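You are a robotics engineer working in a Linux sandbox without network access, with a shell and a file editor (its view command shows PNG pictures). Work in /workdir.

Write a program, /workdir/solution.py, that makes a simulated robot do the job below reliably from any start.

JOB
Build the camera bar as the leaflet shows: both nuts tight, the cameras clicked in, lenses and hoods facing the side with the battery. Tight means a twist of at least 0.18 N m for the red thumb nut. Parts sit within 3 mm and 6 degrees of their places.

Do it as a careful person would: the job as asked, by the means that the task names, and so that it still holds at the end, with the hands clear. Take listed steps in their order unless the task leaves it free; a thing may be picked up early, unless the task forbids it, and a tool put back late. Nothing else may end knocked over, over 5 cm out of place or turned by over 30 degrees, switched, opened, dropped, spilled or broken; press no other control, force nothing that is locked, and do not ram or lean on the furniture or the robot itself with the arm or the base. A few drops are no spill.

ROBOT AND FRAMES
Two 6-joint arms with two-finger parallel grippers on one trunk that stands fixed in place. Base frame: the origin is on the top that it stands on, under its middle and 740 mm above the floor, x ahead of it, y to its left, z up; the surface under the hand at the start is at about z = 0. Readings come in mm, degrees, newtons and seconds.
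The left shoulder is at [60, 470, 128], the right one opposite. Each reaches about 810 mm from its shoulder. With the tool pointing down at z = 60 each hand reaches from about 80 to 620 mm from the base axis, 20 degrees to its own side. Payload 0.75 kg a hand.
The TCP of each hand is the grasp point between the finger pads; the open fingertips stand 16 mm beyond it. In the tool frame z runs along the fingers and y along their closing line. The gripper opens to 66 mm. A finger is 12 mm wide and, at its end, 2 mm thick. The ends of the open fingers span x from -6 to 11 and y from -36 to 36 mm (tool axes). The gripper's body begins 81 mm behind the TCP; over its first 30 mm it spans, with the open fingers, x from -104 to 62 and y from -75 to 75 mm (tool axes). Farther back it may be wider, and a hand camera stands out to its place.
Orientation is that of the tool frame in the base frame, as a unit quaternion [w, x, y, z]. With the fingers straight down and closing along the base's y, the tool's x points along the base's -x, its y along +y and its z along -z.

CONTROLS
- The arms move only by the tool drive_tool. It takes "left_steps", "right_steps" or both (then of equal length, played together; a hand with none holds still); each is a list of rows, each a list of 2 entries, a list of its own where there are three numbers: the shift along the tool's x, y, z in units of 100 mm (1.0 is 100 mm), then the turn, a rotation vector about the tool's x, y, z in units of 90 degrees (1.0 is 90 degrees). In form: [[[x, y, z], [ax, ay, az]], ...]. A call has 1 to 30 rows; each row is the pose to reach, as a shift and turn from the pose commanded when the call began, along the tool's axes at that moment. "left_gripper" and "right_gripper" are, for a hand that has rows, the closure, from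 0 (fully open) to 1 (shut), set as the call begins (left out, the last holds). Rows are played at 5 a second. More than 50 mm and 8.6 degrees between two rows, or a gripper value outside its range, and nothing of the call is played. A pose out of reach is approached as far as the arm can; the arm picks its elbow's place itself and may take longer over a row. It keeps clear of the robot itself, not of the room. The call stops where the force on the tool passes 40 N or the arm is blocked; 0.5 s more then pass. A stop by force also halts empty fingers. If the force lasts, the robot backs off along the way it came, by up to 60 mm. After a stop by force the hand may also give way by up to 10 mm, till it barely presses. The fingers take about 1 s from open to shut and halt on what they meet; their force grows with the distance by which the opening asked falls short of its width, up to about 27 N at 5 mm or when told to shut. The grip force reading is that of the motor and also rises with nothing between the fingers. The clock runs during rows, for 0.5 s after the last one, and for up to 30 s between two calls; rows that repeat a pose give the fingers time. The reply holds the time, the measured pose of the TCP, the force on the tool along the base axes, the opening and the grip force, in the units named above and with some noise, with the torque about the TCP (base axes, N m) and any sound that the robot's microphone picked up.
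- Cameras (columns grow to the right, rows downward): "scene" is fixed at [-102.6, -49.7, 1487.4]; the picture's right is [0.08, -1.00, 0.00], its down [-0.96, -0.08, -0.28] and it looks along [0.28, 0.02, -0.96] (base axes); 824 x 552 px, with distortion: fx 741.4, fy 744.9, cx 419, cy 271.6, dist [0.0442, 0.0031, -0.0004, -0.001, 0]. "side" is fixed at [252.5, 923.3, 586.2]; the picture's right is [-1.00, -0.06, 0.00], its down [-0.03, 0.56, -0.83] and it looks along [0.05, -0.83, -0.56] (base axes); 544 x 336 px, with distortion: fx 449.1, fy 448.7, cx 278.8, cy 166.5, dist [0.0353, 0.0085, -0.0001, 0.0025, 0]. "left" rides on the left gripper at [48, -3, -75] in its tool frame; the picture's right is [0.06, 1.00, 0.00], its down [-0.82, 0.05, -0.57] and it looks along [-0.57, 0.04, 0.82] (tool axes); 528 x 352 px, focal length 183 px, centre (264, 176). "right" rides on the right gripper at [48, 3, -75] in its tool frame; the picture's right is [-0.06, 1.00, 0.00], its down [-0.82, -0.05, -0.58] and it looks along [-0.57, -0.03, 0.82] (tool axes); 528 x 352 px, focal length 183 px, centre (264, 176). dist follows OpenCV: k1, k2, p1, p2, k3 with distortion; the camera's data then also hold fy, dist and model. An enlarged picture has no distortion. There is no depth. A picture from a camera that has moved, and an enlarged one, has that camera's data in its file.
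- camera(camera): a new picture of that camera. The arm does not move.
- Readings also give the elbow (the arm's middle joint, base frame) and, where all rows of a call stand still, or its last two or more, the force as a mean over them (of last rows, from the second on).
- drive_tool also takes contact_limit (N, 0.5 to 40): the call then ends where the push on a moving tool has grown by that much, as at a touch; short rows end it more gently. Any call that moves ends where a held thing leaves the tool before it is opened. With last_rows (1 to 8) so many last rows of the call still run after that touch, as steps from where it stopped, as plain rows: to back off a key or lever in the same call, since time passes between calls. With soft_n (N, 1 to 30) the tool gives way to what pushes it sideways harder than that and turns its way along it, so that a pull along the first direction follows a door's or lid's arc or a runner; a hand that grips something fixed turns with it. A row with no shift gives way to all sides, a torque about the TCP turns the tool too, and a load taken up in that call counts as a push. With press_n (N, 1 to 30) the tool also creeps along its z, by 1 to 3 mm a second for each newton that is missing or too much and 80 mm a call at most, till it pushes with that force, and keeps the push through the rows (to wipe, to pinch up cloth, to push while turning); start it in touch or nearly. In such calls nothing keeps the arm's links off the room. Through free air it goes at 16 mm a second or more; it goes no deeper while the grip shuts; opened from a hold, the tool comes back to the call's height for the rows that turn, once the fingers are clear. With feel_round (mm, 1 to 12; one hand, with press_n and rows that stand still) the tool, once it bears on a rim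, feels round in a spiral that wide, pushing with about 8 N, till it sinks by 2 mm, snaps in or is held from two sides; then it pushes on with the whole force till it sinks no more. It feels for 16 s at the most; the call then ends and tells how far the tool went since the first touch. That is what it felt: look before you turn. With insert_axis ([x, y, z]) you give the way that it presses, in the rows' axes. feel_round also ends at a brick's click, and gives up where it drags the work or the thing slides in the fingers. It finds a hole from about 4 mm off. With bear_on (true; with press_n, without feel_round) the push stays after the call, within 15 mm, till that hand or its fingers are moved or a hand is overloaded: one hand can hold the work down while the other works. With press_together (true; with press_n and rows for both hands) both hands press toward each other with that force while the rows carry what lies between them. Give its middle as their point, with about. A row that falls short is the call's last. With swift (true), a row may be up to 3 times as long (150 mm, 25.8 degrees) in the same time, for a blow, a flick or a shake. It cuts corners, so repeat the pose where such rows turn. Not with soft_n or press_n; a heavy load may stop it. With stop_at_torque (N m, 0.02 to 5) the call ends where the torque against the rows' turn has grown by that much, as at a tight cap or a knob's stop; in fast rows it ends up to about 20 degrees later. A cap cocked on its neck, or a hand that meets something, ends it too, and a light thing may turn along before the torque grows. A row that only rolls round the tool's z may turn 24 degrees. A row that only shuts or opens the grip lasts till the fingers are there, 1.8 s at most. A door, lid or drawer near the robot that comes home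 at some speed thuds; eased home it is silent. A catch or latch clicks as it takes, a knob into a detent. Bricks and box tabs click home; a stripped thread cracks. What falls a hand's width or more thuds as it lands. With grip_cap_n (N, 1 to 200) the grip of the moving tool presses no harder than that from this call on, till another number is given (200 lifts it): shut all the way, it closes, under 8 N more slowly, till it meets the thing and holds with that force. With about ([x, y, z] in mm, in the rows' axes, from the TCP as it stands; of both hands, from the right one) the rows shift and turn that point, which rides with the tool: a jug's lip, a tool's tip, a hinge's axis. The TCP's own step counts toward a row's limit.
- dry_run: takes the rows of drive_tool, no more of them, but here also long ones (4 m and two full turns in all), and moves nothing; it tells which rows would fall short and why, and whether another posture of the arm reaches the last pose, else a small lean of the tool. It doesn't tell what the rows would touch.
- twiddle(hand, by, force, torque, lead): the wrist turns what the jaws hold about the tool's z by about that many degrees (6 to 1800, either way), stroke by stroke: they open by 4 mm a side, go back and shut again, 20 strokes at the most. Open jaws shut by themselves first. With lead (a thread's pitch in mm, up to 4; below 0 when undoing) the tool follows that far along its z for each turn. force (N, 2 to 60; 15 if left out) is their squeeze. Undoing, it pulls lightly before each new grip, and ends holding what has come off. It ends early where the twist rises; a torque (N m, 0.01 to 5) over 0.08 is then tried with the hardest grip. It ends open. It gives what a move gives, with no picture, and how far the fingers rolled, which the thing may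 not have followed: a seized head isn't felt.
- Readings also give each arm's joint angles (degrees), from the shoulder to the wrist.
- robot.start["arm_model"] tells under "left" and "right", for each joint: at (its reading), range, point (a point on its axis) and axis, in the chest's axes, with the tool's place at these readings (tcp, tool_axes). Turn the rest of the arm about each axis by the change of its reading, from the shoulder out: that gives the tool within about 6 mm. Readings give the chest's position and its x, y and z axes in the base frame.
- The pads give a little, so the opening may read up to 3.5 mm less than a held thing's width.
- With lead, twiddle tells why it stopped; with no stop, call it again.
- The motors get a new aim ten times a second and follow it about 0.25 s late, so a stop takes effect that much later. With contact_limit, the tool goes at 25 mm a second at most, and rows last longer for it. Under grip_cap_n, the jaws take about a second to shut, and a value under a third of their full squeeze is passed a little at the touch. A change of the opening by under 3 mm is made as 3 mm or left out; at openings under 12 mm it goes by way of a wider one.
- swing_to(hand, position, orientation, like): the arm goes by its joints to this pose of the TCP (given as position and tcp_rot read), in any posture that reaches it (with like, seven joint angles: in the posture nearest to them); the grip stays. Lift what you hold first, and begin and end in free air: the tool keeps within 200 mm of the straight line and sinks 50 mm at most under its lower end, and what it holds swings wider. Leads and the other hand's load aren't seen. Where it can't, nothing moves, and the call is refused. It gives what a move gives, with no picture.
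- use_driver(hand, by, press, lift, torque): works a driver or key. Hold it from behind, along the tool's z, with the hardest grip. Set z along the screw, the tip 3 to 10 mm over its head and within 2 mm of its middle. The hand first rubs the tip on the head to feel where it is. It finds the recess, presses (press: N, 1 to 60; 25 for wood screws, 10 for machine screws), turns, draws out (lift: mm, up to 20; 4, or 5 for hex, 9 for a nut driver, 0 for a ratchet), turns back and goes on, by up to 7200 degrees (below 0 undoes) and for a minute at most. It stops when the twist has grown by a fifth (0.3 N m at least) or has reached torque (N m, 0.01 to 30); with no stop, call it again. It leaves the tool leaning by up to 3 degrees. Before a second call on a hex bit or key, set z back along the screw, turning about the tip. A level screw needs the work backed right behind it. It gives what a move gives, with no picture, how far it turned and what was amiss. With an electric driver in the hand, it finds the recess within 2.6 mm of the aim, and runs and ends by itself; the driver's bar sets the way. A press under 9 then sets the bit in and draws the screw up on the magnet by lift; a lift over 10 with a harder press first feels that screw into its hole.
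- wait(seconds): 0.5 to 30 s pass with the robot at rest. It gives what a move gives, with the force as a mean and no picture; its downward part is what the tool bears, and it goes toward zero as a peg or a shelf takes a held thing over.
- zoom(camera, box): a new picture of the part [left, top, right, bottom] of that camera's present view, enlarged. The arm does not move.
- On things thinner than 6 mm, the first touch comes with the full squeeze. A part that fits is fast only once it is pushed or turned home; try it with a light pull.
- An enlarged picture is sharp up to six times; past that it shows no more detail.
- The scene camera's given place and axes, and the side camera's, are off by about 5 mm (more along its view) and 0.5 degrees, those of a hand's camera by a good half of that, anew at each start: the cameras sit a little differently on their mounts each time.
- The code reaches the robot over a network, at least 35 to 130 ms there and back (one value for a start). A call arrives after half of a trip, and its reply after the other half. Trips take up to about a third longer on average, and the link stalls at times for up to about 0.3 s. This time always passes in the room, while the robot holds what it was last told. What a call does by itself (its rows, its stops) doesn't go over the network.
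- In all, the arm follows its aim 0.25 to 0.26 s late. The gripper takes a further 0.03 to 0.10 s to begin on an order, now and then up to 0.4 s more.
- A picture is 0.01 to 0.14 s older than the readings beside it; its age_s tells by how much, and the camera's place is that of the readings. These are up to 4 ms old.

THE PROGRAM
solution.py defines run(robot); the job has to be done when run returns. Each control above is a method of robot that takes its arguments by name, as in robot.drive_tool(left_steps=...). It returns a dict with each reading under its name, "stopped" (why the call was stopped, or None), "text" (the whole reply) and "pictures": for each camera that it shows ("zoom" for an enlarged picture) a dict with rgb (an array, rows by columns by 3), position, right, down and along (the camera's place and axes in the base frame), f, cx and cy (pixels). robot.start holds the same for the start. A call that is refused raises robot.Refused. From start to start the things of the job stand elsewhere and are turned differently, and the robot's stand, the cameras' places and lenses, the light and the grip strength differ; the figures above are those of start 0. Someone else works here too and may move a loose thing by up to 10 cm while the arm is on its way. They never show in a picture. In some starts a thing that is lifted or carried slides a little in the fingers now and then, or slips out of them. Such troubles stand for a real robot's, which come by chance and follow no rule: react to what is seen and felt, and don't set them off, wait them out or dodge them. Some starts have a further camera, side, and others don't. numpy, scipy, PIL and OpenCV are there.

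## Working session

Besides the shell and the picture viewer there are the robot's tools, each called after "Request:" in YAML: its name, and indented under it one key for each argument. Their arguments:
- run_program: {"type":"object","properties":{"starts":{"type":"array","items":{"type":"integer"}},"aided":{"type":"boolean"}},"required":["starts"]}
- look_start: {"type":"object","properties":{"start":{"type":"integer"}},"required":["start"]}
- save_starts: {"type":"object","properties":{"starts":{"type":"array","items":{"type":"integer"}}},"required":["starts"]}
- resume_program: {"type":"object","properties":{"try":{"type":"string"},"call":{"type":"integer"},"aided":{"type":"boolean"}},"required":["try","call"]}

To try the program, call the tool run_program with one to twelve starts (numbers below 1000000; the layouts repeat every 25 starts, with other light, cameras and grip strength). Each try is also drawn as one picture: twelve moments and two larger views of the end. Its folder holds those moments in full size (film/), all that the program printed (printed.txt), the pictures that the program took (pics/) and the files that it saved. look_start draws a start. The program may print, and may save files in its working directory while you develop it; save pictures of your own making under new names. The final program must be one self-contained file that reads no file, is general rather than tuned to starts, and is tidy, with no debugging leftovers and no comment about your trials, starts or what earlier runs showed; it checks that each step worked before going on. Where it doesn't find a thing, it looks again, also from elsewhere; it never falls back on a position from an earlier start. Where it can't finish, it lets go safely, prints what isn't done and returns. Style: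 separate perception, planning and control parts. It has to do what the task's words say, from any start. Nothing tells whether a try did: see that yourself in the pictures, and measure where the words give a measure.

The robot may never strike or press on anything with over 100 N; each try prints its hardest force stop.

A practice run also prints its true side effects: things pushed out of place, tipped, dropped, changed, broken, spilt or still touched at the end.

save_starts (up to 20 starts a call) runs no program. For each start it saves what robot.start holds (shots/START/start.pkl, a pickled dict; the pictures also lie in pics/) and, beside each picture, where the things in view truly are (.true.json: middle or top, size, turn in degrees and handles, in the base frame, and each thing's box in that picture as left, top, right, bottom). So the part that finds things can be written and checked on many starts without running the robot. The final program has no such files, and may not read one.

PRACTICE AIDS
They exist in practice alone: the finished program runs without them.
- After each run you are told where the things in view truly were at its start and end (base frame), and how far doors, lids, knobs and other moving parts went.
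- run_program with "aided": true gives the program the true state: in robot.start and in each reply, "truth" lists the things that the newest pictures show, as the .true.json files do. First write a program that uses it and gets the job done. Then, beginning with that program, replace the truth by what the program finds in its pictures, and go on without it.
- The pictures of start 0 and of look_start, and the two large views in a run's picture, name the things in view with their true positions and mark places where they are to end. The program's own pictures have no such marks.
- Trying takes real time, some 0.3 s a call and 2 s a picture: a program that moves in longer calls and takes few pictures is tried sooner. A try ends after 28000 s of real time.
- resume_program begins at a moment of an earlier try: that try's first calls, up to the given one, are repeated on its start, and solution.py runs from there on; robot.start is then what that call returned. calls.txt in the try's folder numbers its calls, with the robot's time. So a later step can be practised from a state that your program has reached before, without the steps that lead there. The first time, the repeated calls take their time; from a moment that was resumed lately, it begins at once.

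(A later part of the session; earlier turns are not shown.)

```bash
cd /workdir && cat src/k_arm.py src/l_eyes.py; cat dev/harness.py
```

```text
# ======================================================================================
# CONTROL: the robot and its arms
# ======================================================================================

class Link:
    """Calls the robot, keeps its latest readings and counts the clicks that it hears."""

    def __init__(self, robot):
        self.robot, self.reading, self.clicks = robot, robot.start, 0

    def call(self, control, **arguments):
        try:
            reply = getattr(self.robot, control)(**arguments)
        except self.robot.Refused as refusal:
            raise Mishap(f"{control} was refused ({refusal})") from refusal
        if "left_position" in reply:
            self.reading = reply
        self.clicks += any(sound in reply["text"].partition("heard:")[2] for sound in ("snap", "click"))
        note_call(control, arguments, reply)  # DEV
        return reply


class Arm:
    """Moves one arm to true poses, allowing for its joints' offsets, their sag and their friction."""

    OPEN = 66.0
    # By how much each joint's aim leads it while it moves down (first row) and up (second row) its scale.
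    LAG = np.array([[-0.16, -2.55, -0.75, -0.12, -0.27, -0.2], [0.12, -0.17, 0.05, 0.15, 0.2, 0.14]])
    STILL = np.array([0.015, 0.05, 0.03, 0.05, 0.05, 0.1])

    def __init__(self, hand, link, calibration):
        self.hand, self.link, self.calibration = hand, link, calibration
        self.nominal, self.kinematics = calibration.nominal[hand], calibration.kinematics[hand]
        self.mount = inverse(self.read_pose) @ View(link.reading["pictures"][hand]).read
        self.aim, self.lag, self.synced = self.read_pose, self.LAG.copy(), False
        self.thing, self.grasp = None, None

    def value(self, name):
        return self.link.reading[f"{self.hand}_{name}"]

    @property
    def read_joints(self):
        return self.nominal.joints(self.link.reading)

    @property
    def read_pose(self):
        return self.nominal.forward(self.read_joints)

    @property
    def joints(self):
        return self.read_joints + self.calibration.offsets(self.hand)

    @property
    def pose(self):
        return self.kinematics.forward(self.joints)

    @property
    def force(self):
        return np.array(self.value("wrist_force"))

    @property
    def opening(self):
        return self.grasp.width if self.thing else self.value("width")

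    @property
    def holds(self):
        return self.value("width") > self.grasp.width - 5

    @property
    def in_hand(self):
        """The boxes that ride on the tool."""
        boxes = gripper_boxes(self.opening)
        return Boxes.join(boxes, self.thing.kind.boxes.at(inverse(self.grasp.pose))) if self.thing else boxes

    @property
    def body(self):
        return Boxes.join(self.kinematics.body(self.joints, self.in_hand), self.kinematics.base())

    def play(self, poses, opening=None, **options):
        """Commands these poses, as they would be read, one to a row; tells why it stopped, if it did."""
        if opening is not None:
            options[self.hand + "_gripper"] = float(np.clip(1 - opening / self.OPEN, 0, 1))
        for first in range(0, len(poses), 30):
            batch = poses[first:first + 30]
            steps = [inverse(self.aim) @ pose for pose in batch]
            rows = [[(step[:3, 3] / 100).tolist(), (rotation_vector(step) / 90).tolist()] for step in steps]
            reply = self.link.call("drive_tool", **{self.hand + "_steps": rows}, **options)
            self.aim = batch[-1]
            if reply["stopped"] or "out of reach" in reply["text"]:
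                self.aim, self.synced = self.read_pose if reply["stopped"] else self.resting_aim, False
                return reply["stopped"] or "a pose is out of reach"
        return None

    def rows(self, aims, pace):
        """Poses through the aims for the joints, at most pace mm apart, with a gentle start and end."""
        fine = np.vstack([np.linspace(a, b, 20, endpoint=False) for a, b in zip(aims, aims[1:])] + [aims[-1]])
        poses = self.nominal.forward(fine)
        shifts = np.linalg.norm(np.diff(poses[:, :3, 3], axis=0), axis=1)
        turns = np.degrees(Rotation.from_matrix(poses[1:, :3, :3] @ poses[:-1, :3, :3].transpose(0, 2, 1)).magnitude())
        swings = np.abs(np.diff(fine, axis=0)).max(axis=1)
        efforts = np.max([shifts / pace, turns / min(7.5, pace / 4), swings / 10.0], axis=0)
        length = np.r_[0, np.cumsum(efforts + 1e-9)]
        count = int(np.ceil(length[-1]))
        strides = np.minimum(1, 0.4 * np.minimum(np.arange(count + 2) + 1, np.arange(count + 2)[::-1] + 1))
        marks = np.cumsum(strides) / strides.sum() * length[-1] if count > 1 else length[-1:]
        return list(self.nominal.forward(np.column_stack([np.interp(marks, length, column) for column in fine.T])))

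    def follow(self, stretches, pace=40.0, opening=None, free=True, **options):
        """Goes through runs of true joint angles, slowing between the runs; each joint's aim leads by its lag."""
        offsets, rows = self.calibration.offsets(self.hand), []
        here, aim = self.read_joints, self.nominal.solve(self.aim)
        for stretch in stretches:
            aims, before = [aim], here
            for there in np.atleast_2d(stretch) - offsets:
                lag, moving = np.where(there > here, self.lag[1], self.lag[0]), np.abs(there - here) > self.STILL
                aims += [np.where(moving, here + lag, aim), np.where(moving, there + lag, aim)]
                before, here, aim = here, np.where(moving, there, here), aims[-1]
            rows += self.rows(aims, pace)
        stopped = self.play(rows + rows[-1:] * 2, opening, **options)
        if free and not stopped and self.synced:
            self.learn_lag(here - before)
        return stopped

    def learn_lag(self, move):
        """Notes how far behind its aim each joint has come to rest after its last move."""
        lag = self.nominal.solve(self.aim) - self.read_joints
        note_lag(self.read_joints, move, lag)  # DEV
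        for k in np.flatnonzero(np.abs(move) > self.STILL):
            way = int(move[k] > 0)
            learnt = self.lag[way, k] + 0.25 * (lag[k] - self.lag[way, k])
            self.lag[way, k] = np.clip(learnt, self.LAG[way, k] - 0.6, self.LAG[way, k] + 0.6)

    def line(self, *targets, pace=14.0, **options):
        """Goes straight from one true pose to the next."""
        stretches = []
        for start, target in zip((self.pose,) + targets, targets):
            twist = twist_between(start, target)
            count = int(max(np.linalg.norm(twist[:3]) / 15, np.linalg.norm(twist[3:]) / 5)) + 1
            poses = [nudged(start, twist * (k + 1) / count) for k in range(count)]
            stretches.append(self.kinematics.solve(np.array(poses)))
        return self.follow(stretches, pace, **options)

    def settle(self, target, point, within=0.6, slack=2.5, tries=6):
        """Corrects the hand till a point of it is right over where the target has it, up to slack mm off in height.

        Small misses are left to the waist and the wrist, which have far less friction than shoulder and elbow.
        """
        light, weights = [0, 3, 4, 5], np.array([1.0, 1.0, 0.1, 0.3, 0.3, 1.5])
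        for _ in range(tries):
            here, goal = self.pose @ shift(*point), self.joints
            miss = twist_between(here, target @ shift(*point))
            log("   settle", miss)  # DEV
            if abs(miss[2]) > slack or np.hypot(*miss[3:5]) > 1.3:
                goal = self.kinematics.solve(target)
            elif np.hypot(*miss[:2]) > within or abs(miss[5]) > within:
                jacobian = self.kinematics.jacobian(goal, point)[:, light] * weights[:, None]
                goal[light] += np.linalg.solve(jacobian.T @ jacobian + 0.02 * np.eye(4), jacobian.T @ (miss * weights))
            else:
                return
            if self.follow([goal], 14.0):
                raise Mishap("the hand met something")

    def grip(self, opening, force=200.0):
        """Opens or shuts the fingers where they are, with no more than that force, and tells their opening."""
        self.play([self.aim] * 4, opening, grip_cap_n=force)
        return self.value("width")

    @property
    def resting_aim(self):
        """The aim that just bears the arm's weight where it is, so that its joints do not creep."""
        return self.nominal.forward(self.read_joints + self.lag.mean(axis=0))

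    def rest(self):
        self.play([self.resting_aim])

    def swing(self, aim):
        """Goes by the joints to an aim, which is exactly known from then on, if the robot will."""
        quaternion = np.roll(Rotation.from_matrix(aim[:3, :3]).as_quat(), 1)
        posture = np.insert(self.nominal.solve(aim) * self.nominal.senses, 2, 0.0)
        with contextlib.suppress(Mishap):
            reply = self.link.call("swing_to", hand=self.hand, position=aim[:3, 3].tolist(),
                                   orientation=quaternion.tolist(), like=posture.tolist())
            self.aim, self.synced = self.read_pose if reply["stopped"] else aim, not reply["stopped"]

    def sync(self):
        """Gives the arm an aim that is exactly known, at which it rests where it is."""
        if not self.synced:
            self.aim = self.resting_aim
            self.swing(self.aim)

    def unstretch(self):
        """Bends and lifts an arm that is all but straight; rows could fold its elbow the wrong way."""
        bend = 32 - self.read_joints[2]
        if bend > 13:
            self.swing(self.nominal.forward(self.read_joints + (0, -bend / 2 - 5, bend, 0, 3.5 - bend / 2, 0)))

    def press(self, *forces):
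        """Pushes straight down with one force after the other, till something clicks, and eases off again.

        The joints give way aside under a push; each next one makes up for that.
        """
        clicks, start, aim = self.link.clicks, self.pose, self.aim
        down = (start[:3, :3].T @ -Z).tolist()
        for force in forces:
            drift = np.clip(twist_between(start, self.pose) * (1, 1, 0, 1, 1, 1), -4, 4)
            if self.play([nudged(self.aim, -drift)] * 8, press_n=force, insert_axis=down):
                return
            log("  pressed", force, twist_between(start, self.pose), self.force)  # DEV
            if self.link.clicks > clicks:
                break
        self.play([aim] * 8, press_n=1, insert_axis=down)
        log("  eased", twist_between(start, self.pose), self.force)  # DEV
        self.synced = False
        self.sync()
        log("  synced", self.synced, self.pose[:3, 3], self.force)  # DEV


# ======================================================================================
# CONTROL: the cameras, and the arms' ways through the room
# ======================================================================================

class Eyes:
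    """Takes pictures, and notes on each where its camera truly is and which of the robot's parts it shows."""

    MAST_FOOT = Boxes.between(((-50, -50, 0), (50, 50, 30))).shape()

    def __init__(self, link, calibration, arms):
        self.link, self.calibration, self.arms = link, calibration, arms
        self.lenses = {camera: View(link.reading["pictures"][camera]) for camera in HANDS + ("scene",)}

    def _noted(self, view, camera):
        view.camera = camera
        if camera in HANDS:
            arm = self.arms[camera]
            view.joints = arm.nominal.solve(view.read @ inverse(arm.mount))
            view.tool = arm.kinematics.forward(view.joints + self.calibration.offsets(camera))
            view.blockers = [(finger_shape(arm.opening), view.tool)]
        else:
            bodies = [boxes for arm in self.arms.values() for boxes in
                      (arm.kinematics.body(arm.joints, gripper_boxes(arm.opening)), arm.kinematics.base())]
            view.blockers = [(Boxes.join(*bodies).shape(), np.eye(4)), (self.MAST_FOOT, np.eye(4))]
        view.pose = self.calibration.camera(view)
        return view

    def outlook(self, camera):
        """A camera's present view, without a new picture."""
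        view = copy.copy(self.lenses[camera])
        if camera in HANDS:
            view.read = self.arms[camera].read_pose @ self.arms[camera].mount
        return self._noted(view, camera)

    def wide(self, camera):
        return self._noted(View(self.link.call("camera", camera=camera)["pictures"][camera]), camera)

    def _zoom(self, camera, corner, size):
        box = [int(round(edge)) for edge in (*corner, *corner + size)]
        return self.link.call("zoom", camera=camera, box=box)["pictures"]["zoom"]

    def close(self, camera, points, margin=12.0):
        """An enlarged view of some points and so many mm round them; finer than the shapes are known is of no use."""
        view = self.outlook(camera)
        pixels, depth = view.project(np.atleast_2d(points))
        pixels, per_mm = np.clip(pixels, 0, view.size), view.focal[0] / max(np.median(depth), 30.0)
        low, high = pixels.min(axis=0) - margin * per_mm, pixels.max(axis=0) + margin * per_mm
        size = view.size * min(max(((high - low) / view.size).max(), 0.2 * per_mm, 1 / 6), 0.9)
        corner = np.clip((low + high - size) / 2, 0, view.size - size)
        return self._noted(View(self._zoom(camera, corner, size)), camera)

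    def table(self):
        """The scene camera's view of the whole table, joined from enlarged pictures."""
        view = self.outlook("scene")
        pixels, depth = view.project(table_grid(20).reshape(-1, 3))
        pixels = pixels[view.inside(pixels)]
        zoom = np.clip(np.median(depth) / view.focal[0] / 0.7, 1.5, 4)
        size, low, high = view.size / zoom, pixels.min(axis=0), pixels.max(axis=0)
        counts = np.ceil((high - low - size) / (size - 100 / zoom)).astype(int) + 1
        corners = itertools.product(*map(np.linspace, low, np.maximum(high - size, low), counts))
        tiles = [self._zoom("scene", np.array(corner), size) for corner in corners
                 if (np.abs(pixels - corner - size / 2) < 0.45 * size).all(axis=1).any()]
        return self._noted(View(joined(tiles)), "scene")


class Mover:
    """Takes an arm through free air, with the other one drawn up out of its way."""

    PARKED = {"left": np.array([-8.0, -5, 35, 0, 30, 0]), "right": np.array([8.0, -5, 35, 0, 30, 0])}

    def __init__(self, world, arms):
        self.world, self.arms = world, arms
        self.margins, self.trails = dict.fromkeys(HANDS, 25.0), dict.fromkeys(HANDS, ())

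    def other(self, arm):
        return self.arms[HANDS[1 - HANDS.index(arm.hand)]]

    def nearest_first(self, point):
        return sorted(self.arms.values(), key=lambda arm: np.linalg.norm(arm.pose[:3, 3] - point))

    def parked_bodies(self):
        """For each hand, the room that the other arm takes while it is parked."""
        others = {hand: self.other(arm) for hand, arm in self.arms.items()}
        return {hand: Boxes.join(arm.kinematics.body(self.PARKED[arm.hand], gripper_boxes(arm.OPEN)),
                                 arm.kinematics.base()) for hand, arm in others.items()}

    def router(self, arm, opening=None):
        in_hand = arm.in_hand if opening is None else gripper_boxes(opening)
        obstacles = Boxes.join(self.world.obstacles(arm.thing), self.other(arm).body)
        return Router(arm.kinematics, in_hand.grown(self.margins[arm.hand]), obstacles)

    def travel(self, arm, joints, opening=None):
        """Goes to the joint angles; False if no way is found."""
        arm.synced = False
        arm.unstretch()
        way = self.router(arm, opening).route(arm.joints, joints, self.trails[arm.hand])
        log("  travel", arm.hand, joints.round(), None if way is None else len(way))  # DEV
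        if way is None:
            return False
        self.trails[arm.hand] = (*self.trails[arm.hand], *way[:-1])[-12:]
        arm.sync()
        stopped = arm.follow(way[1:], opening=opening)
        if arm.thing:
            arm.thing.pose = arm.pose @ inverse(arm.grasp.pose)
        if stopped:
            raise Mishap(f"the {arm.hand} arm was stopped on its way ({stopped})")
        if np.abs(arm.joints - joints).max() > 8:
            raise Mishap(f"the {arm.hand} arm has not arrived")
        return True

    def park(self, arm):
        if np.abs(arm.joints - self.PARKED[arm.hand]).max() > 9 and not self.travel(arm, self.PARKED[arm.hand]):
            raise Mishap(f"the {arm.hand} arm finds no way out")

    def go(self, arm, joints, opening=None):
        self.park(self.other(arm))
        return self.travel(arm, joints, opening)

    def go_near(self, arm, choices, costs=0.0):
        """Goes to the nearest of some rows of joint angles that can be reached; tells its index, or None."""
        for index in np.argsort(Router.stride(choices, arm.joints) + costs)[:5]:
            if self.go(arm, choices[index]):
                return index
        return None


# ---- development harness ----
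import io as _io, os as _os, pickle as _pickle, time as _time, json as _json, traceback as _tb
np.set_printoptions(precision=2, suppress=True, linewidth=200)
_DEV = {"calls": 0, "job": None, "t0": _time.time(), "pics": 0}
_OPT = _json.load(open('/workdir/dev/options.json'))
def _fmt(a):
    if isinstance(a, (float, np.floating)): return '%.2f' % a
    if isinstance(a, tuple): return '(' + ' '.join(_fmt(x) for x in a) + ')'
    if isinstance(a, np.ndarray): return '[' + ' '.join('%g' % round(float(x), 2) for x in a.ravel()) + ']'
    return str(a)
class Halt(BaseException): pass
def log(*a):
    with open('log.txt', 'a') as f: print('%4d' % _DEV["calls"], *map(_fmt, a), file=f)
def note_call(control, arguments, reply):
    _DEV["calls"] += 1
    lines = [l for l in reply["text"].split('\n') if 'sound' in l.lower() or 'heard' in l.lower() or 'microphone' in l.lower()]
    if reply.get("stopped") or lines: log('    !', control, reply.get("stopped"), lines)
    with open('replies.txt', 'a') as f: print(_DEV["calls"], control, {k: v for k, v in arguments.items() if 'steps' not in k}, '\n   ', reply["text"].replace('\n', ' | '), file=f)
def note_lag(q, move, lag):
    with open('lags.txt', 'a') as f: print(*np.r_[q, move, lag].round(3), file=f)
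def extra_text(reply):
    return ' | '.join(l for l in reply["text"].split('\n') if not l.startswith(('left_', 'right_', 'chest', 'left joints', 'right joints')))
def describe(t):
    if t is None: return None
    return '%s cost %.1f %s tilt %s/%d end %s w %g' % (t.hand, t.cost, 'last' if t.last else 'relay', '-' if t.start is None else int(tilt_between((t.start @ t.grasp.pose)[:3, 2], -Z)), tilt_between((t.end @ t.grasp.pose)[:3, 2], -Z), _fmt(t.end[:3, 3].round()), t.grasp.width)
def pack(view):
    return dict(vars(view), image=view.image.round().clip(0, 255).astype(np.uint8), blockers=[(s.corners, p) for s, p in view.blockers])
def unpack(d):
    view = View.__new__(View); vars(view).update(d); view.image = d["image"].astype(np.float32); view.blockers = []
    for corners, p in d["blockers"]:
        s = Shape()
        for c in corners: s.solid(c)
        view.blockers.append((s, p))
    return view
def dump(tag, **items):
    _os.makedirs('dumps', exist_ok=True)
    things = [(t.kind.name, t.pose, t in _DEV["job"].world.built) for t in _DEV["job"].world.things]
    items = {k: [pack(v) for v in x] if k == "views" else x for k, x in items.items()}
    _pickle.dump(dict(items, things=things), open('dumps/%04d_%s.pkl' % (_DEV["calls"], tag), 'wb'))
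def keep_picture(view, items, tag):
    if not _OPT.get("pictures", True): return
    if tag in _OPT.get("views", ()):
        _os.makedirs('views', exist_ok=True); d = dict(vars(view), image=view.image.round().astype(np.uint8), blockers=[(s.corners, p) for s, p in view.blockers])
        _pickle.dump((d, [(next((k.name for k in PARTS + [FOOT] if k.shape is s), None), p) for s, p in items]), open('views/%04d_%s.pkl' % (_DEV["calls"], tag), 'wb'))
    im = (255 * (np.clip(view.image[:, :, ::-1], 0, 255) / 255.) ** 0.7).astype(np.uint8).copy()
    for k, (shape, pose) in enumerate(items):
        c = Contour(view, shape, pose, [it for j, it in enumerate(items) if j != k])
        for p, h in zip(c.pixels, c.half):
            cv2.line(im, tuple(int(x) for x in (p - 0.4 * h) * 16), tuple(int(x) for x in (p + 0.4 * h) * 16), ((0, 255, 0), (255, 0, 255))[k % 2], 1, cv2.LINE_AA, 4)
    _os.makedirs('dbg', exist_ok=True); cv2.imwrite('dbg/%04d_%s.jpg' % (_DEV["calls"], tag), im)
class _P(_pickle.Pickler):
    def persistent_id(self, o):
        if o is _DEV.get("robot"): return "robot"
        return self.names.get(id(o))
class _U(_pickle.Unpickler):
    def persistent_load(self, n): return _DEV["robot"] if n == "robot" else globals()[n]
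def checkpoint(tag, extra=None):
    job = _DEV["job"]; log('== checkpoint', tag, 'sim %.0f s, real %.0f s, cpu %.0f s' % (job.link.reading["time"], _time.time() - _DEV["t0"], _time.process_time()))
    job.scout.calibration.sightings = []
    _os.makedirs('state', exist_ok=True)
    with open('state/%d.pkl' % _DEV["calls"], 'wb') as f:
        p = _P(f); p.names = {id(v): k for k, v in globals().items() if isinstance(v, (type, Kind)) and (isinstance(v, Kind) or v.__module__ == __name__)}
        keep = vars(job).pop("look_round", None); p.dump((_DEV["calls"], job, extra))
        if keep: job.look_round = keep
    if tag == _OPT.get("stop"): raise Halt()
def dev_begin(job):
    _DEV["robot"] = job.link.robot
    if job.link.reading.get("time", 1) > 0.5 or "left_position" not in job.link.reading: raise SystemExit
    _DEV["job"] = job
    return job
_run = run
def run(robot):
    _DEV["robot"] = robot
    if robot.start.get("time", 1) < 0.5:
        if _OPT.get("fresh"):
            job = dev_begin(Job(robot)); job.persist(job.look_round); checkpoint("surveyed")
            exec(open(_OPT["fresh"]).read(), globals()); script(job, None); return
        with contextlib.suppress(Halt): _run(robot)
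        return
    _DEV["calls"], job, extra = _U(open(_OPT["resume"], 'rb')).load(); _DEV["job"] = job
    for old, new in zip(job.world.steps, leaflet_steps()):
        for k, v in vars(new).items():
            if k not in ("thing", "carriers", "fast") and (k not in vars(old) or k in ("place", "depth", "entry", "snug", "lean", "proud", "gate")): setattr(old, k, v)
    for s in job.world.steps:
        if "fast" not in vars(s): s.fast = s.thing is not None
        vars(s).setdefault("turns", 0.0)
    for o, k, v in ((job.world, "doubted", []), (job.world, "shunned", []), (job.link, "clicks", 0), (job.handler, "intent", None), (job.handler, "fumbles", 0), (job.world, "far", 720.0), (job.mover, "trails", dict.fromkeys(HANDS, ()))): vars(o).setdefault(k, v)
    job.look_round = lambda: None
    if not isinstance(vars(job.world).get("missed"), dict): job.world.missed = {}
    for t in job.world.things: vars(t).setdefault('vetted', True); vars(t).setdefault('familiar', True)
    for t in job.world.things: t.pose = frame(Rotation.from_matrix(t.pose[:3, :3]).as_matrix(), t.pose[:3, 3])
    for arm in job.arms.values(): arm.synced = False
    try:
        if _OPT.get("script"): exec(open(_OPT["script"]).read(), globals()); script(job, extra)
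        else: job.build()
    except Halt: pass
    except (Failure, Mishap) as trouble: job.give_up(trouble)

if _OPT.get("skip_nudge"):
    _lay_flat, _skipped = Fitter.lay_flat, set()
    def _lay(self, arm, kind, held):
        if kind in (RECORDER, BATTERY) and kind not in _skipped:
            _skipped.add(kind); log("SABOTAGE", kind.name)
            if kind is BATTERY: arm.grip(58.0)
        else: _lay_flat(self, arm, kind, held)
    Fitter.lay_flat = _lay


if _OPT.get("drop_at_place"):
    _enter, _dropped, _rnd = Fitter.enter, set(), np.random.default_rng(_OPT["drop_at_place"])
    def _e(self, arm, step):
        if step.kind not in _dropped and step.kind.name in _OPT.get("kinds", [step.kind.name]):
            _dropped.add(step.kind)
            tool = self.line_up(arm, step); point = apply(inverse(arm.grasp.pose), (0, 0, 0))
            self.handler.move(arm, shift(z=step.depth + 5) @ tool, pace=7)
            arm.settle(shift(z=step.depth + 4.5) @ tool, point)
            arm.grip(arm.grasp.opening)
            self.handler.move(arm, arm.pose @ shift(z=-22), pace=7)
            log("SABOTAGE", step.kind.name)
            arm.grasp.pose = arm.grasp.pose @ shift(z=-22)
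            raise Mishap("sabotage")
        return _enter(self, arm, step)
    Fitter.enter = _e
```

```bash
cd /workdir && cat src/b_parts.py; cat dev/t43.py; cat dev/ed.py
```

```text
# ======================================================================================
# GEOMETRY: the parts, with z up as they are built in, x along the rail and -y to the front
# ======================================================================================

def foot_shape():
    shape = Shape().box((-125, -66, 0), (125, 66, 14), radius=1.6, corner=8.4)
    for x in STUD_X:
        shape.fence((x, RAIL_Y), (10.6, 10.6), (15.3, 15.3), 14, 40, 0.5, 1.7)
    shape.fence((-60, -30), (50.9, 14.9), (53.55, 17.55), 14, 28, 0.1, 1.0)
    return shape.fence((60, -28), (45.9, 25.9), (48.55, 28.55), 14, 24, 0.1, 1.0)


def stud_shape(bottom=100):
    return Shape().rod(0, 0, 2.95, bottom, 125.3).ring(126 * Z, 2.3, count=8)


def rail_shape():
    shape = Shape().box((-134, -18, 0), (134, 18, 12), corner=4)
    for x in PEG_X:
        shape.box((x - 6.9, -6.9, 12), (x + 6.9, 6.9, 21), radius=0.3)
    for x in STUD_X:
        shape.ring(x * X + 12 * Z, 3.4, inward=True, count=8).ring(x * X, 3.4, -Z, inward=True, count=8)
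    return shape


def nut_shape():
    shape = Shape().rod(0, 0, 13, 6, 14).rod(0, 0, 7.5, 0, 6, weight=0.5)
    shape.ring(15 * Z, 12.15, weight=0.6).ring(6 * Z, 12.95, -Z, weight=0.6).ring(0 * Z, 7.5, -Z, weight=0.5)
    return shape.ring(15 * Z, 3.2, inward=True, count=8, weight=2).ring(0 * Z, 3.2, -Z, True, count=8, weight=2)


def cradle_shape():
    shape = Shape().outline((-29.4, -17.4, 0), (29.4, 17.4, 20), radius=0.3, corner=2.2)
    for low, high in (((26.8, -16.8, 0), (28.8, 16.8, 20)), ((-28.8, 14.75, 0), (28.8, 16.8, 20)),
                      ((7.45, -16.8, 0), (28.8, 16.8, 11)), ((-28.8, 7.45, 0), (28.8, 16.8, 11))):
        shape.block(low, high).block(np.multiply(low, (-1, -1, 1)), np.multiply(high, (-1, -1, 1)))
    shape.outline((-26.8, -14.75, 11), (26.8, 14.75, 20), inward=True, sides=0)
    shape.outline((-7.45, -7.45, 0), (7.45, 7.45, 11), inward=True, sides=0, bottom=0)
    for side in (X, -X, Y, -Y):
        along = np.cross(Z, side)
        shape.edge(7.45 * (side - along), 7.45 * (side + along), -side, -Z)
    return shape


def camera_shape(lenses=True):
    shape = Shape().box((-26, -14, 0), (26, 14, 62), radius=4.5, bottom=1.0)
    for x, z, radius in LENSES if lenses else ():
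        shape.ring(np.array([x, -14.3, z]), radius - 1.0, -Y, inward=True, weight=1.5)
    return shape


def hood_shape():
    a, b, wall, roof = 29.4, 24.75, 2.5, 24.8
    shape = Shape().box((-a, -b, roof), (a, b, 27), bottom=0, sides=0).block((-a, b - wall, 0), (a, b, roof))
    shape.edge((wall - a, -b, roof), (a - wall, -b, roof), -Y, -Z).edge((-a, b, 0), (a, b, 0), Y, -Z)
    shape.edge((wall - a, b - wall, 0), (a - wall, b - wall, 0), -Y, -Z)
    for side in (-1, 1):
        outer, inner = side * a, side * (a - wall)
        shape.block((outer, -b, 0), (inner, b, roof))
        shape.edge((outer, -b, 0), (outer, b, 0), side * X, -Z)
        shape.edge((inner, -b, 0), (inner, b - wall, 0), -side * X, -Z)
        shape.edge((outer, -b, 0), (outer, -b, 27), side * X, -Y).edge((outer, b, 0), (outer, b, 27), side * X, Y)
        shape.edge((inner, -b, 0), (inner, -b, roof), -side * X, -Y)
    return shape


def tray_shape():
    shape = Shape().block((-138, -143, 0), (138, 143, TRAY_FLOOR - 1))
    return shape.fence((0, 0), (136, 141), (140, 145), TRAY_FLOOR, 14, radius=1.5, corner=6)


def leaflet_shape():
    lean = shift(z=6) @ turn(1, 30.5)
    shape = Shape().solid(apply(lean, list(itertools.product((0, 3), (-210, 210), (0, 297)))))
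    for a, b, out in (((0, -210, 0), (0, 210, 0), -Z), ((0, -210, 297), (0, 210, 297), Z),
                      ((0, -210, 0), (0, -210, 297), -Y), ((0, 210, 0), (0, 210, 297), Y)):
        shape.edge(apply(lean, a), apply(lean, b), -lean[:3, 0], lean[:3, :3] @ out)
    return shape.block((20, -210, 0), (190, 210, 4))


def leaflet_boxes():
    sheet = Boxes.between(((-2, -214, 0), (30, 214, 299))).at(shift(z=6) @ turn(1, 30.5))
    return Boxes.join(sheet, Boxes.between(((40, -214, 0), (195, 214, 60)), ((100, -150, 0), (195, 150, 170))))


def finger_shape(opening):
    """Both fingers in the tool's frame, a little larger than they are, for what they hide."""
    shape = Shape()
    outline = [(-6.5, 17.5, -1.2, 3.5), (10, 17.5, -1.2, 3.5), (-22, -25, 2, 23), (22, -25, 2, 23),
               (-32, -50, 4, 29), (31, -48, 4, 29), (-24, -72, 4, 29), (24, -72, 4, 29)]
    for side in (-1, 1):
        shape.solid([(x, side * (opening / 2 + y), z) for x, z, *faces in outline for y in faces])
    return shape


def gripper_boxes(opening):
    """The fingers, the bar that carries them, the motor, the cameras and the wrist in the tool's frame."""
    slices = ((-6, 9.5, 0, 4.5, 11, 16), (-8, 11, 0.5, 7, 6, 11), (-10, 12, 1, 10, 0, 6), (-14, 15, 1.5, 15, -10, 0),
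              (-18, 18, 2.5, 20, -20, -10), (-24, 24, 3.5, 26.5, -35, -20), (-30, 30, 5, 27, -62, -35),
              (-22, 21, 5, 27, -71, -62))
    fingers = [((x0, side * (opening / 2 + inner), z0), (x1, side * (opening / 2 + outer), z1))
               for side in (-1, 1) for x0, x1, inner, outer, z0, z1 in slices]
    return Boxes.between(*fingers, ((-22, -76, -96), (20, 76, -71)), ((-30, -54, -116), (26, 54, -80)),
                         ((-40, -38, -133), (28, 38, -85)), ((-113, -24, -141), (-38, 24, -94)),
                         ((20, -10, -92), (63, 10, -70)), ((-32, -32, -225), (32, 32, -133)))


RAIL_Y, STUD_X, PEG_X, TRAY_FLOOR = 36.0, (-56.0, 56.0), (-110.0, 0.0, 110.0), 4.0
LENSES = ((-7.0, 36.0, 10.0), (13.0, 44.0, 5.5), (13.0, 30.0, 5.5))
HALF_TURN = [np.eye(4), turn(2, 180)]
QUARTER_TURNS = [turn(2, angle) for angle in (0, 90, 180, 270)]
LYING = {"up": np.eye(4), "front": turn(0, 90), "back": turn(0, -90), "over": turn(0, 180),
         "left": turn(1, -90), "right": turn(1, 90)}

# Redness, blueness, their spread, and by how much a thing of the colour is at least lighter than what is round it.
COLOURS = {"grey": (0.0, 0.0, 0.13, -9), "dark": (0.0, 0.02, 0.13, -9), "white": (0.0, 0.0, 0.11, 0.35),
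           "metal": (0.0, 0.03, 0.11, 0.3), "cork": (0.1, -0.17, 0.13, -9), "orange": (0.52, -0.68, 0.24, -9),
           "red": (0.75, -0.1, 0.36, -9), "blue": (-0.52, 0.6, 0.36, -9), "green": (-0.48, -0.22, 0.27, -9)}
# The ranges of redness, blueness and lightness against what is round it that a colour has in a hand's close view.
ANY, GREYISH = (-9, 9), ((-0.2, 0.27), (-0.35, 0.25))
CLOSE_COLOURS = {"dark": (*GREYISH, (-9, 0.3)), "white": (*GREYISH, (0, 9)), "metal": (*GREYISH, (0.05, 9)),
                 "orange": ((0.3, 9), (-9, -0.35), ANY), "red": ((0.33, 9), (-0.55, 9), ANY),
                 "green": ((-9, -0.05), (-9, 0), ANY), "blue": ((-9, 0.1), (-0.15, 9), ANY)}


class Kind:
    """A kind of thing: its looks, the turns that leave it the same, how it can lie and the room it takes.

    rests names the ways to lie, so many usual ones first; spans are its boxes' corners, if one box is too coarse.
    lookalikes are the turns that only its spots tell apart: (point, normal) pairs where it lacks its colour.
    """

    def __init__(self, name, shape, colour, count, symmetries, rests=("up",), spans=None, lookalikes=(), spots=(),
                 usual=1):
        self.name, self.shape, self.colour, self.count, self.symmetries = name, shape, colour, count, symmetries
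        self.spots, self.usual = np.array(spots, float).reshape(-1, 2, 3), usual
        edges = shape.edges
        reach = edges[:, 12:13] * (1 - np.abs(unit(edges[:, 3:6] - edges[:, :3])))
        ends = np.vstack([edges[:, k:k + 3] + side * reach for k in (0, 3) for side in (-1, 1)] + [shape.points])
        self.low, self.high = ends.min(axis=0), ends.max(axis=0)
        self.middle, self.size = (self.low + self.high) / 2, self.high - self.low
        self.boxes = spans if isinstance(spans, Boxes) else Boxes.between(*(spans or [(self.low, self.high)]))
        self.rests = {way: shift(z=self.height(LYING[way]) / 2) @ LYING[way] @ shift(*-self.middle) for way in rests}
        self.lookalikes = [np.eye(4)] + [self.about_middle(turn(axis, 180)) for axis in lookalikes]

    def about_middle(self, spin):
        return shift(*self.middle) @ spin @ shift(*-self.middle)

    def height(self, pose):
        return np.abs(pose[2, :3]) @ self.size

    def resting(self, rest, x, y, z, yaw):
        """The pose of the thing lying on the level z with its middle over (x, y)."""
        return shift(x, y, z) @ turn(2, yaw) @ self.rests[rest]

    def levelled(self, pose, z):
        """The nearest pose at which the thing lies flat on the level z."""
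        up = np.eye(3)[np.abs(pose[2, :3]).argmax()]
        up = pose[:3, :3] @ up * np.sign(pose[2, :3] @ up)
        flat = frame(cv2.Rodrigues(unit(np.cross(up, Z)) * np.radians(tilt_between(up, Z)))[0] @ pose[:3, :3], 0.0)
        return shift(*apply(pose, self.middle)[:2], z + self.height(flat) / 2) @ flat @ shift(*-self.middle)

    def alike(self, pose, other):
        """Of the poses that look like this one, the nearest to the other."""
        return max((pose @ s for s in self.symmetries), key=lambda p: np.trace(p[:3, :3].T @ other[:3, :3]))


FOOT = Kind("foot", foot_shape(), "grey", 1, [np.eye(4)], spans=[
    ((-125, -66, 0), (125, 66, 14)), ((-113.6, -47.6, 14), (-6.4, -12.4, 28)), ((11.4, -56.6, 14), (108.6, 0.6, 24)),
    *(((x - 15.3, RAIL_Y - 15.3, 14), (x + 15.3, RAIL_Y + 15.3, 40)) for x in STUD_X)])
TRAY = Kind("tray", tray_shape(), "cork", 2, HALF_TURN, spans=[
    ((-140, -145, 0), (140, 145, TRAY_FLOOR)), *(((136 * s, -145, 0), (140 * s, 145, 15)) for s in (-1, 1)),
    *(((-140, 141 * s, 0), (140, 145 * s, 15)) for s in (-1, 1))])
LEAFLET = Kind("leaflet", leaflet_shape(), "paper", 1, [np.eye(4)], spans=leaflet_boxes())
HOLDER = Kind("holder", Shape().fence((0, 0), (11, 11), (15, 15), 0, 24), "cork", 2, QUARTER_TURNS)
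UPRIGHT = Kind("upright", stud_shape().box((-10, -10, 0), (10, 10, 100), radius=0.3), "metal", 2, QUARTER_TURNS,
               ["up", "front"], [((-10, -10, 0), (10, 10, 100)), ((-3, -3, 100), (3, 3, 126))])
RAIL = Kind("rail", rail_shape(), "dark", 1, HALF_TURN, ["up", "front", "over"],
            [((-134, -18, 0), (134, 18, 12)), *(((x - 7, -7, 12), (x + 7, 7, 21)) for x in PEG_X)])
NUT = Kind("nut", nut_shape(), "red", 2, [turn(2, angle) for angle in range(0, 360, 15)], ["up", "over", "front"],
           Boxes.join(*(Boxes.between(((-12.6, -5.3, 0), (12.6, 5.3, 15))).at(turn(2, a)) for a in (0, 45, 90, 135))))
CRADLE = Kind("cradle", cradle_shape(), "dark", 3, HALF_TURN, ["up", "over", "front", "left"])
CAMERA = Kind("camera", camera_shape(False), "white", 3, [np.eye(4)], ["front", "up", "left"], lookalikes=(0, 1, 2),
              spots=[((x, -14, z), -Y) for x, z, _ in LENSES], usual=3)
HOOD = Kind("hood", hood_shape(), "orange", 3, [np.eye(4)], ["up", "over", "back", "front", "left", "right"],
            lookalikes=(2,), spots=[((x, -24.75, 8), -Y) for x in (-12, 0, 12)])
BATTERY = Kind("battery", Shape().box((-50, -14, 0), (50, 14, 64), radius=4.8), "blue", 1, [np.eye(4)],
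               ["up", "front", "back", "left"], lookalikes=(2,), spots=[((x, 14, 40), Y) for x in (-25, 0, 25)])
RECORDER = Kind("recorder", Shape().box((-45, -25, 0), (45, 25, 28), radius=2.5), "green", 1, HALF_TURN,
                ["up", "front"])
# What tells the ends of a kind apart, and the length of the body that is much the same both ways round.
ENDS = {UPRIGHT: (stud_shape(), 100.0), NUT: (Shape().ring(0 * Z, 7.5, -Z), 15.0)}
PARTS = [RAIL, HOOD, BATTERY, RECORDER, NUT, CRADLE, CAMERA, UPRIGHT]


class Step:
    """One step of the leaflet: a kind of part, its place in the foot's frame and the steps whose parts carry it.

    depth is how far it goes down from where it first meets them, and proud how far it stays up till it is screwed
    or clicked home. entry is its pose in the place's frame when it is let go, and snug how far it is drawn to the
    front, against a wall, on its way down. lean is how far the hand may be from upright, and gate how far in front
    of the place it comes down and leaves again. thing is the part once it sits there, turns how far it has been
    screwed on, and fast tells that it is home.
    """

    def __init__(self, kind, place, depth, carriers=(), proud=0.0, entry=np.eye(4), snug=0.0, lean=50.0, gate=0.0):
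        self.kind, self.place, self.depth, self.carriers = kind, place, depth, list(carriers)
        self.proud, self.entry, self.snug, self.lean, self.gate = proud, entry, snug, lean, gate
        self.thing, self.turns, self.fast = None, 0.0, False


def leaflet_steps():
    """The steps in their order. The finished bar is in the hand's way for the last two, which go in tipped forward."""
    uprights = [Step(UPRIGHT, shift(x, RAIL_Y, 14), 26) for x in STUD_X]
    rail = Step(RAIL, shift(0, RAIL_Y, 114), 26, uprights)
    nuts = [Step(NUT, shift(x, RAIL_Y, 126), 14, [upright], proud=6, lean=16) for x, upright in zip(STUD_X, uprights)]
    cradles = [Step(CRADLE, shift(x, RAIL_Y, 126), 9, [rail]) for x in PEG_X]
    cameras = [Step(CAMERA, cradle.place @ shift(z=11), 9, [cradle], proud=2) for cradle in cradles]
    hoods = [Step(HOOD, camera.place @ shift(0, -7.6, 37.2), 25, [camera], snug=1) for camera in cameras]
    recorder = Step(RECORDER, shift(60, -28, 14), 10, entry=shift(y=-21.5) @ turn(0, 19) @ shift(y=25))
    battery = Step(BATTERY, shift(-60, -30, 14), 10, entry=shift(0, -11.5, 4) @ turn(0, 14) @ shift(y=14),
                   snug=2.5, lean=62, gate=30)
    return [*uprights, rail, *nuts, *cradles, *cameras, *hoods, recorder, battery]
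exec(open('/workdir/dev/off.py').read())
import time
VERBOSE=False
bad=sum((pickle.load(open(f,'rb')) for f in sorted(glob.glob('/workdir/dev/bad*.pkl'))),[])
for p,pose,level in bad[int(sys.argv[1])::int(sys.argv[2])]:
    job,(arm,step)=load(p); w=job.world; thing=arm.thing; k=thing.kind; arm.thing=arm.grasp=None
    thing.pose,thing.level=pose,level; thing.votes[:]=0
    if k not in (CAMERA,BATTERY): thing.votes[1:]=-2.5
    out=[k.name, pose[2,:3].round(), apply(inverse(w.foot.pose),thing.middle).round()]
    for rep in range(3):
        t=time.time(); found=None
        slides=slides_of(thing, Boxes.join(w.obstacles(thing), *(a.base() for a in w.kinematics.values())))
        for n,(slide,arm) in enumerate(itertools.product(slides, job.arms.values())):
            router=Router(arm.kinematics, gripper_boxes(0.0), Boxes.join(w.obstacles(thing), job.mover.parked_bodies()[arm.hand]))
            tools=shoving(router,thing,slide)
            if tools is not None: found=slide; break
        out+=['|',len(slides),n if len(slides) else None,'%.1fs'%(time.time()-t)]
        if found is None: out.append('NO SHOVE'); break
        thing.pose=shift(*found)@thing.pose; thing.level=w.level_at(thing.middle); thing.pose=thing.levelled
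        out+=[found.round(), 'lean %.0f'%tilt_between(tools[1][:3,2],-Z), 'tip %.1f'%(-unit(found)@pose[:3,2])]
        if k in (RAIL,RECORDER) and abs(pose[2,2])<0.5: break
        if job.handler.plan(step,thing): out.append('OK'); break
    print(*out,flush=True)
def sub(p, old, new, n=1):
    p=p if '/' in p else 'src/'+p+'.py'
    s=open(p).read(); assert s.count(old)>=1, (p, old); open(p,'w').write(s.replace(old,new) if n==0 else s.replace(old,new,n))
def between(p, a, b, new):
    p=p if '/' in p else 'src/'+p+'.py'
    s=open(p).read(); i=s.index(a); j=s.index(b,i) if b else len(s); open(p,'w').write(s[:i]+new+s[j:])
```

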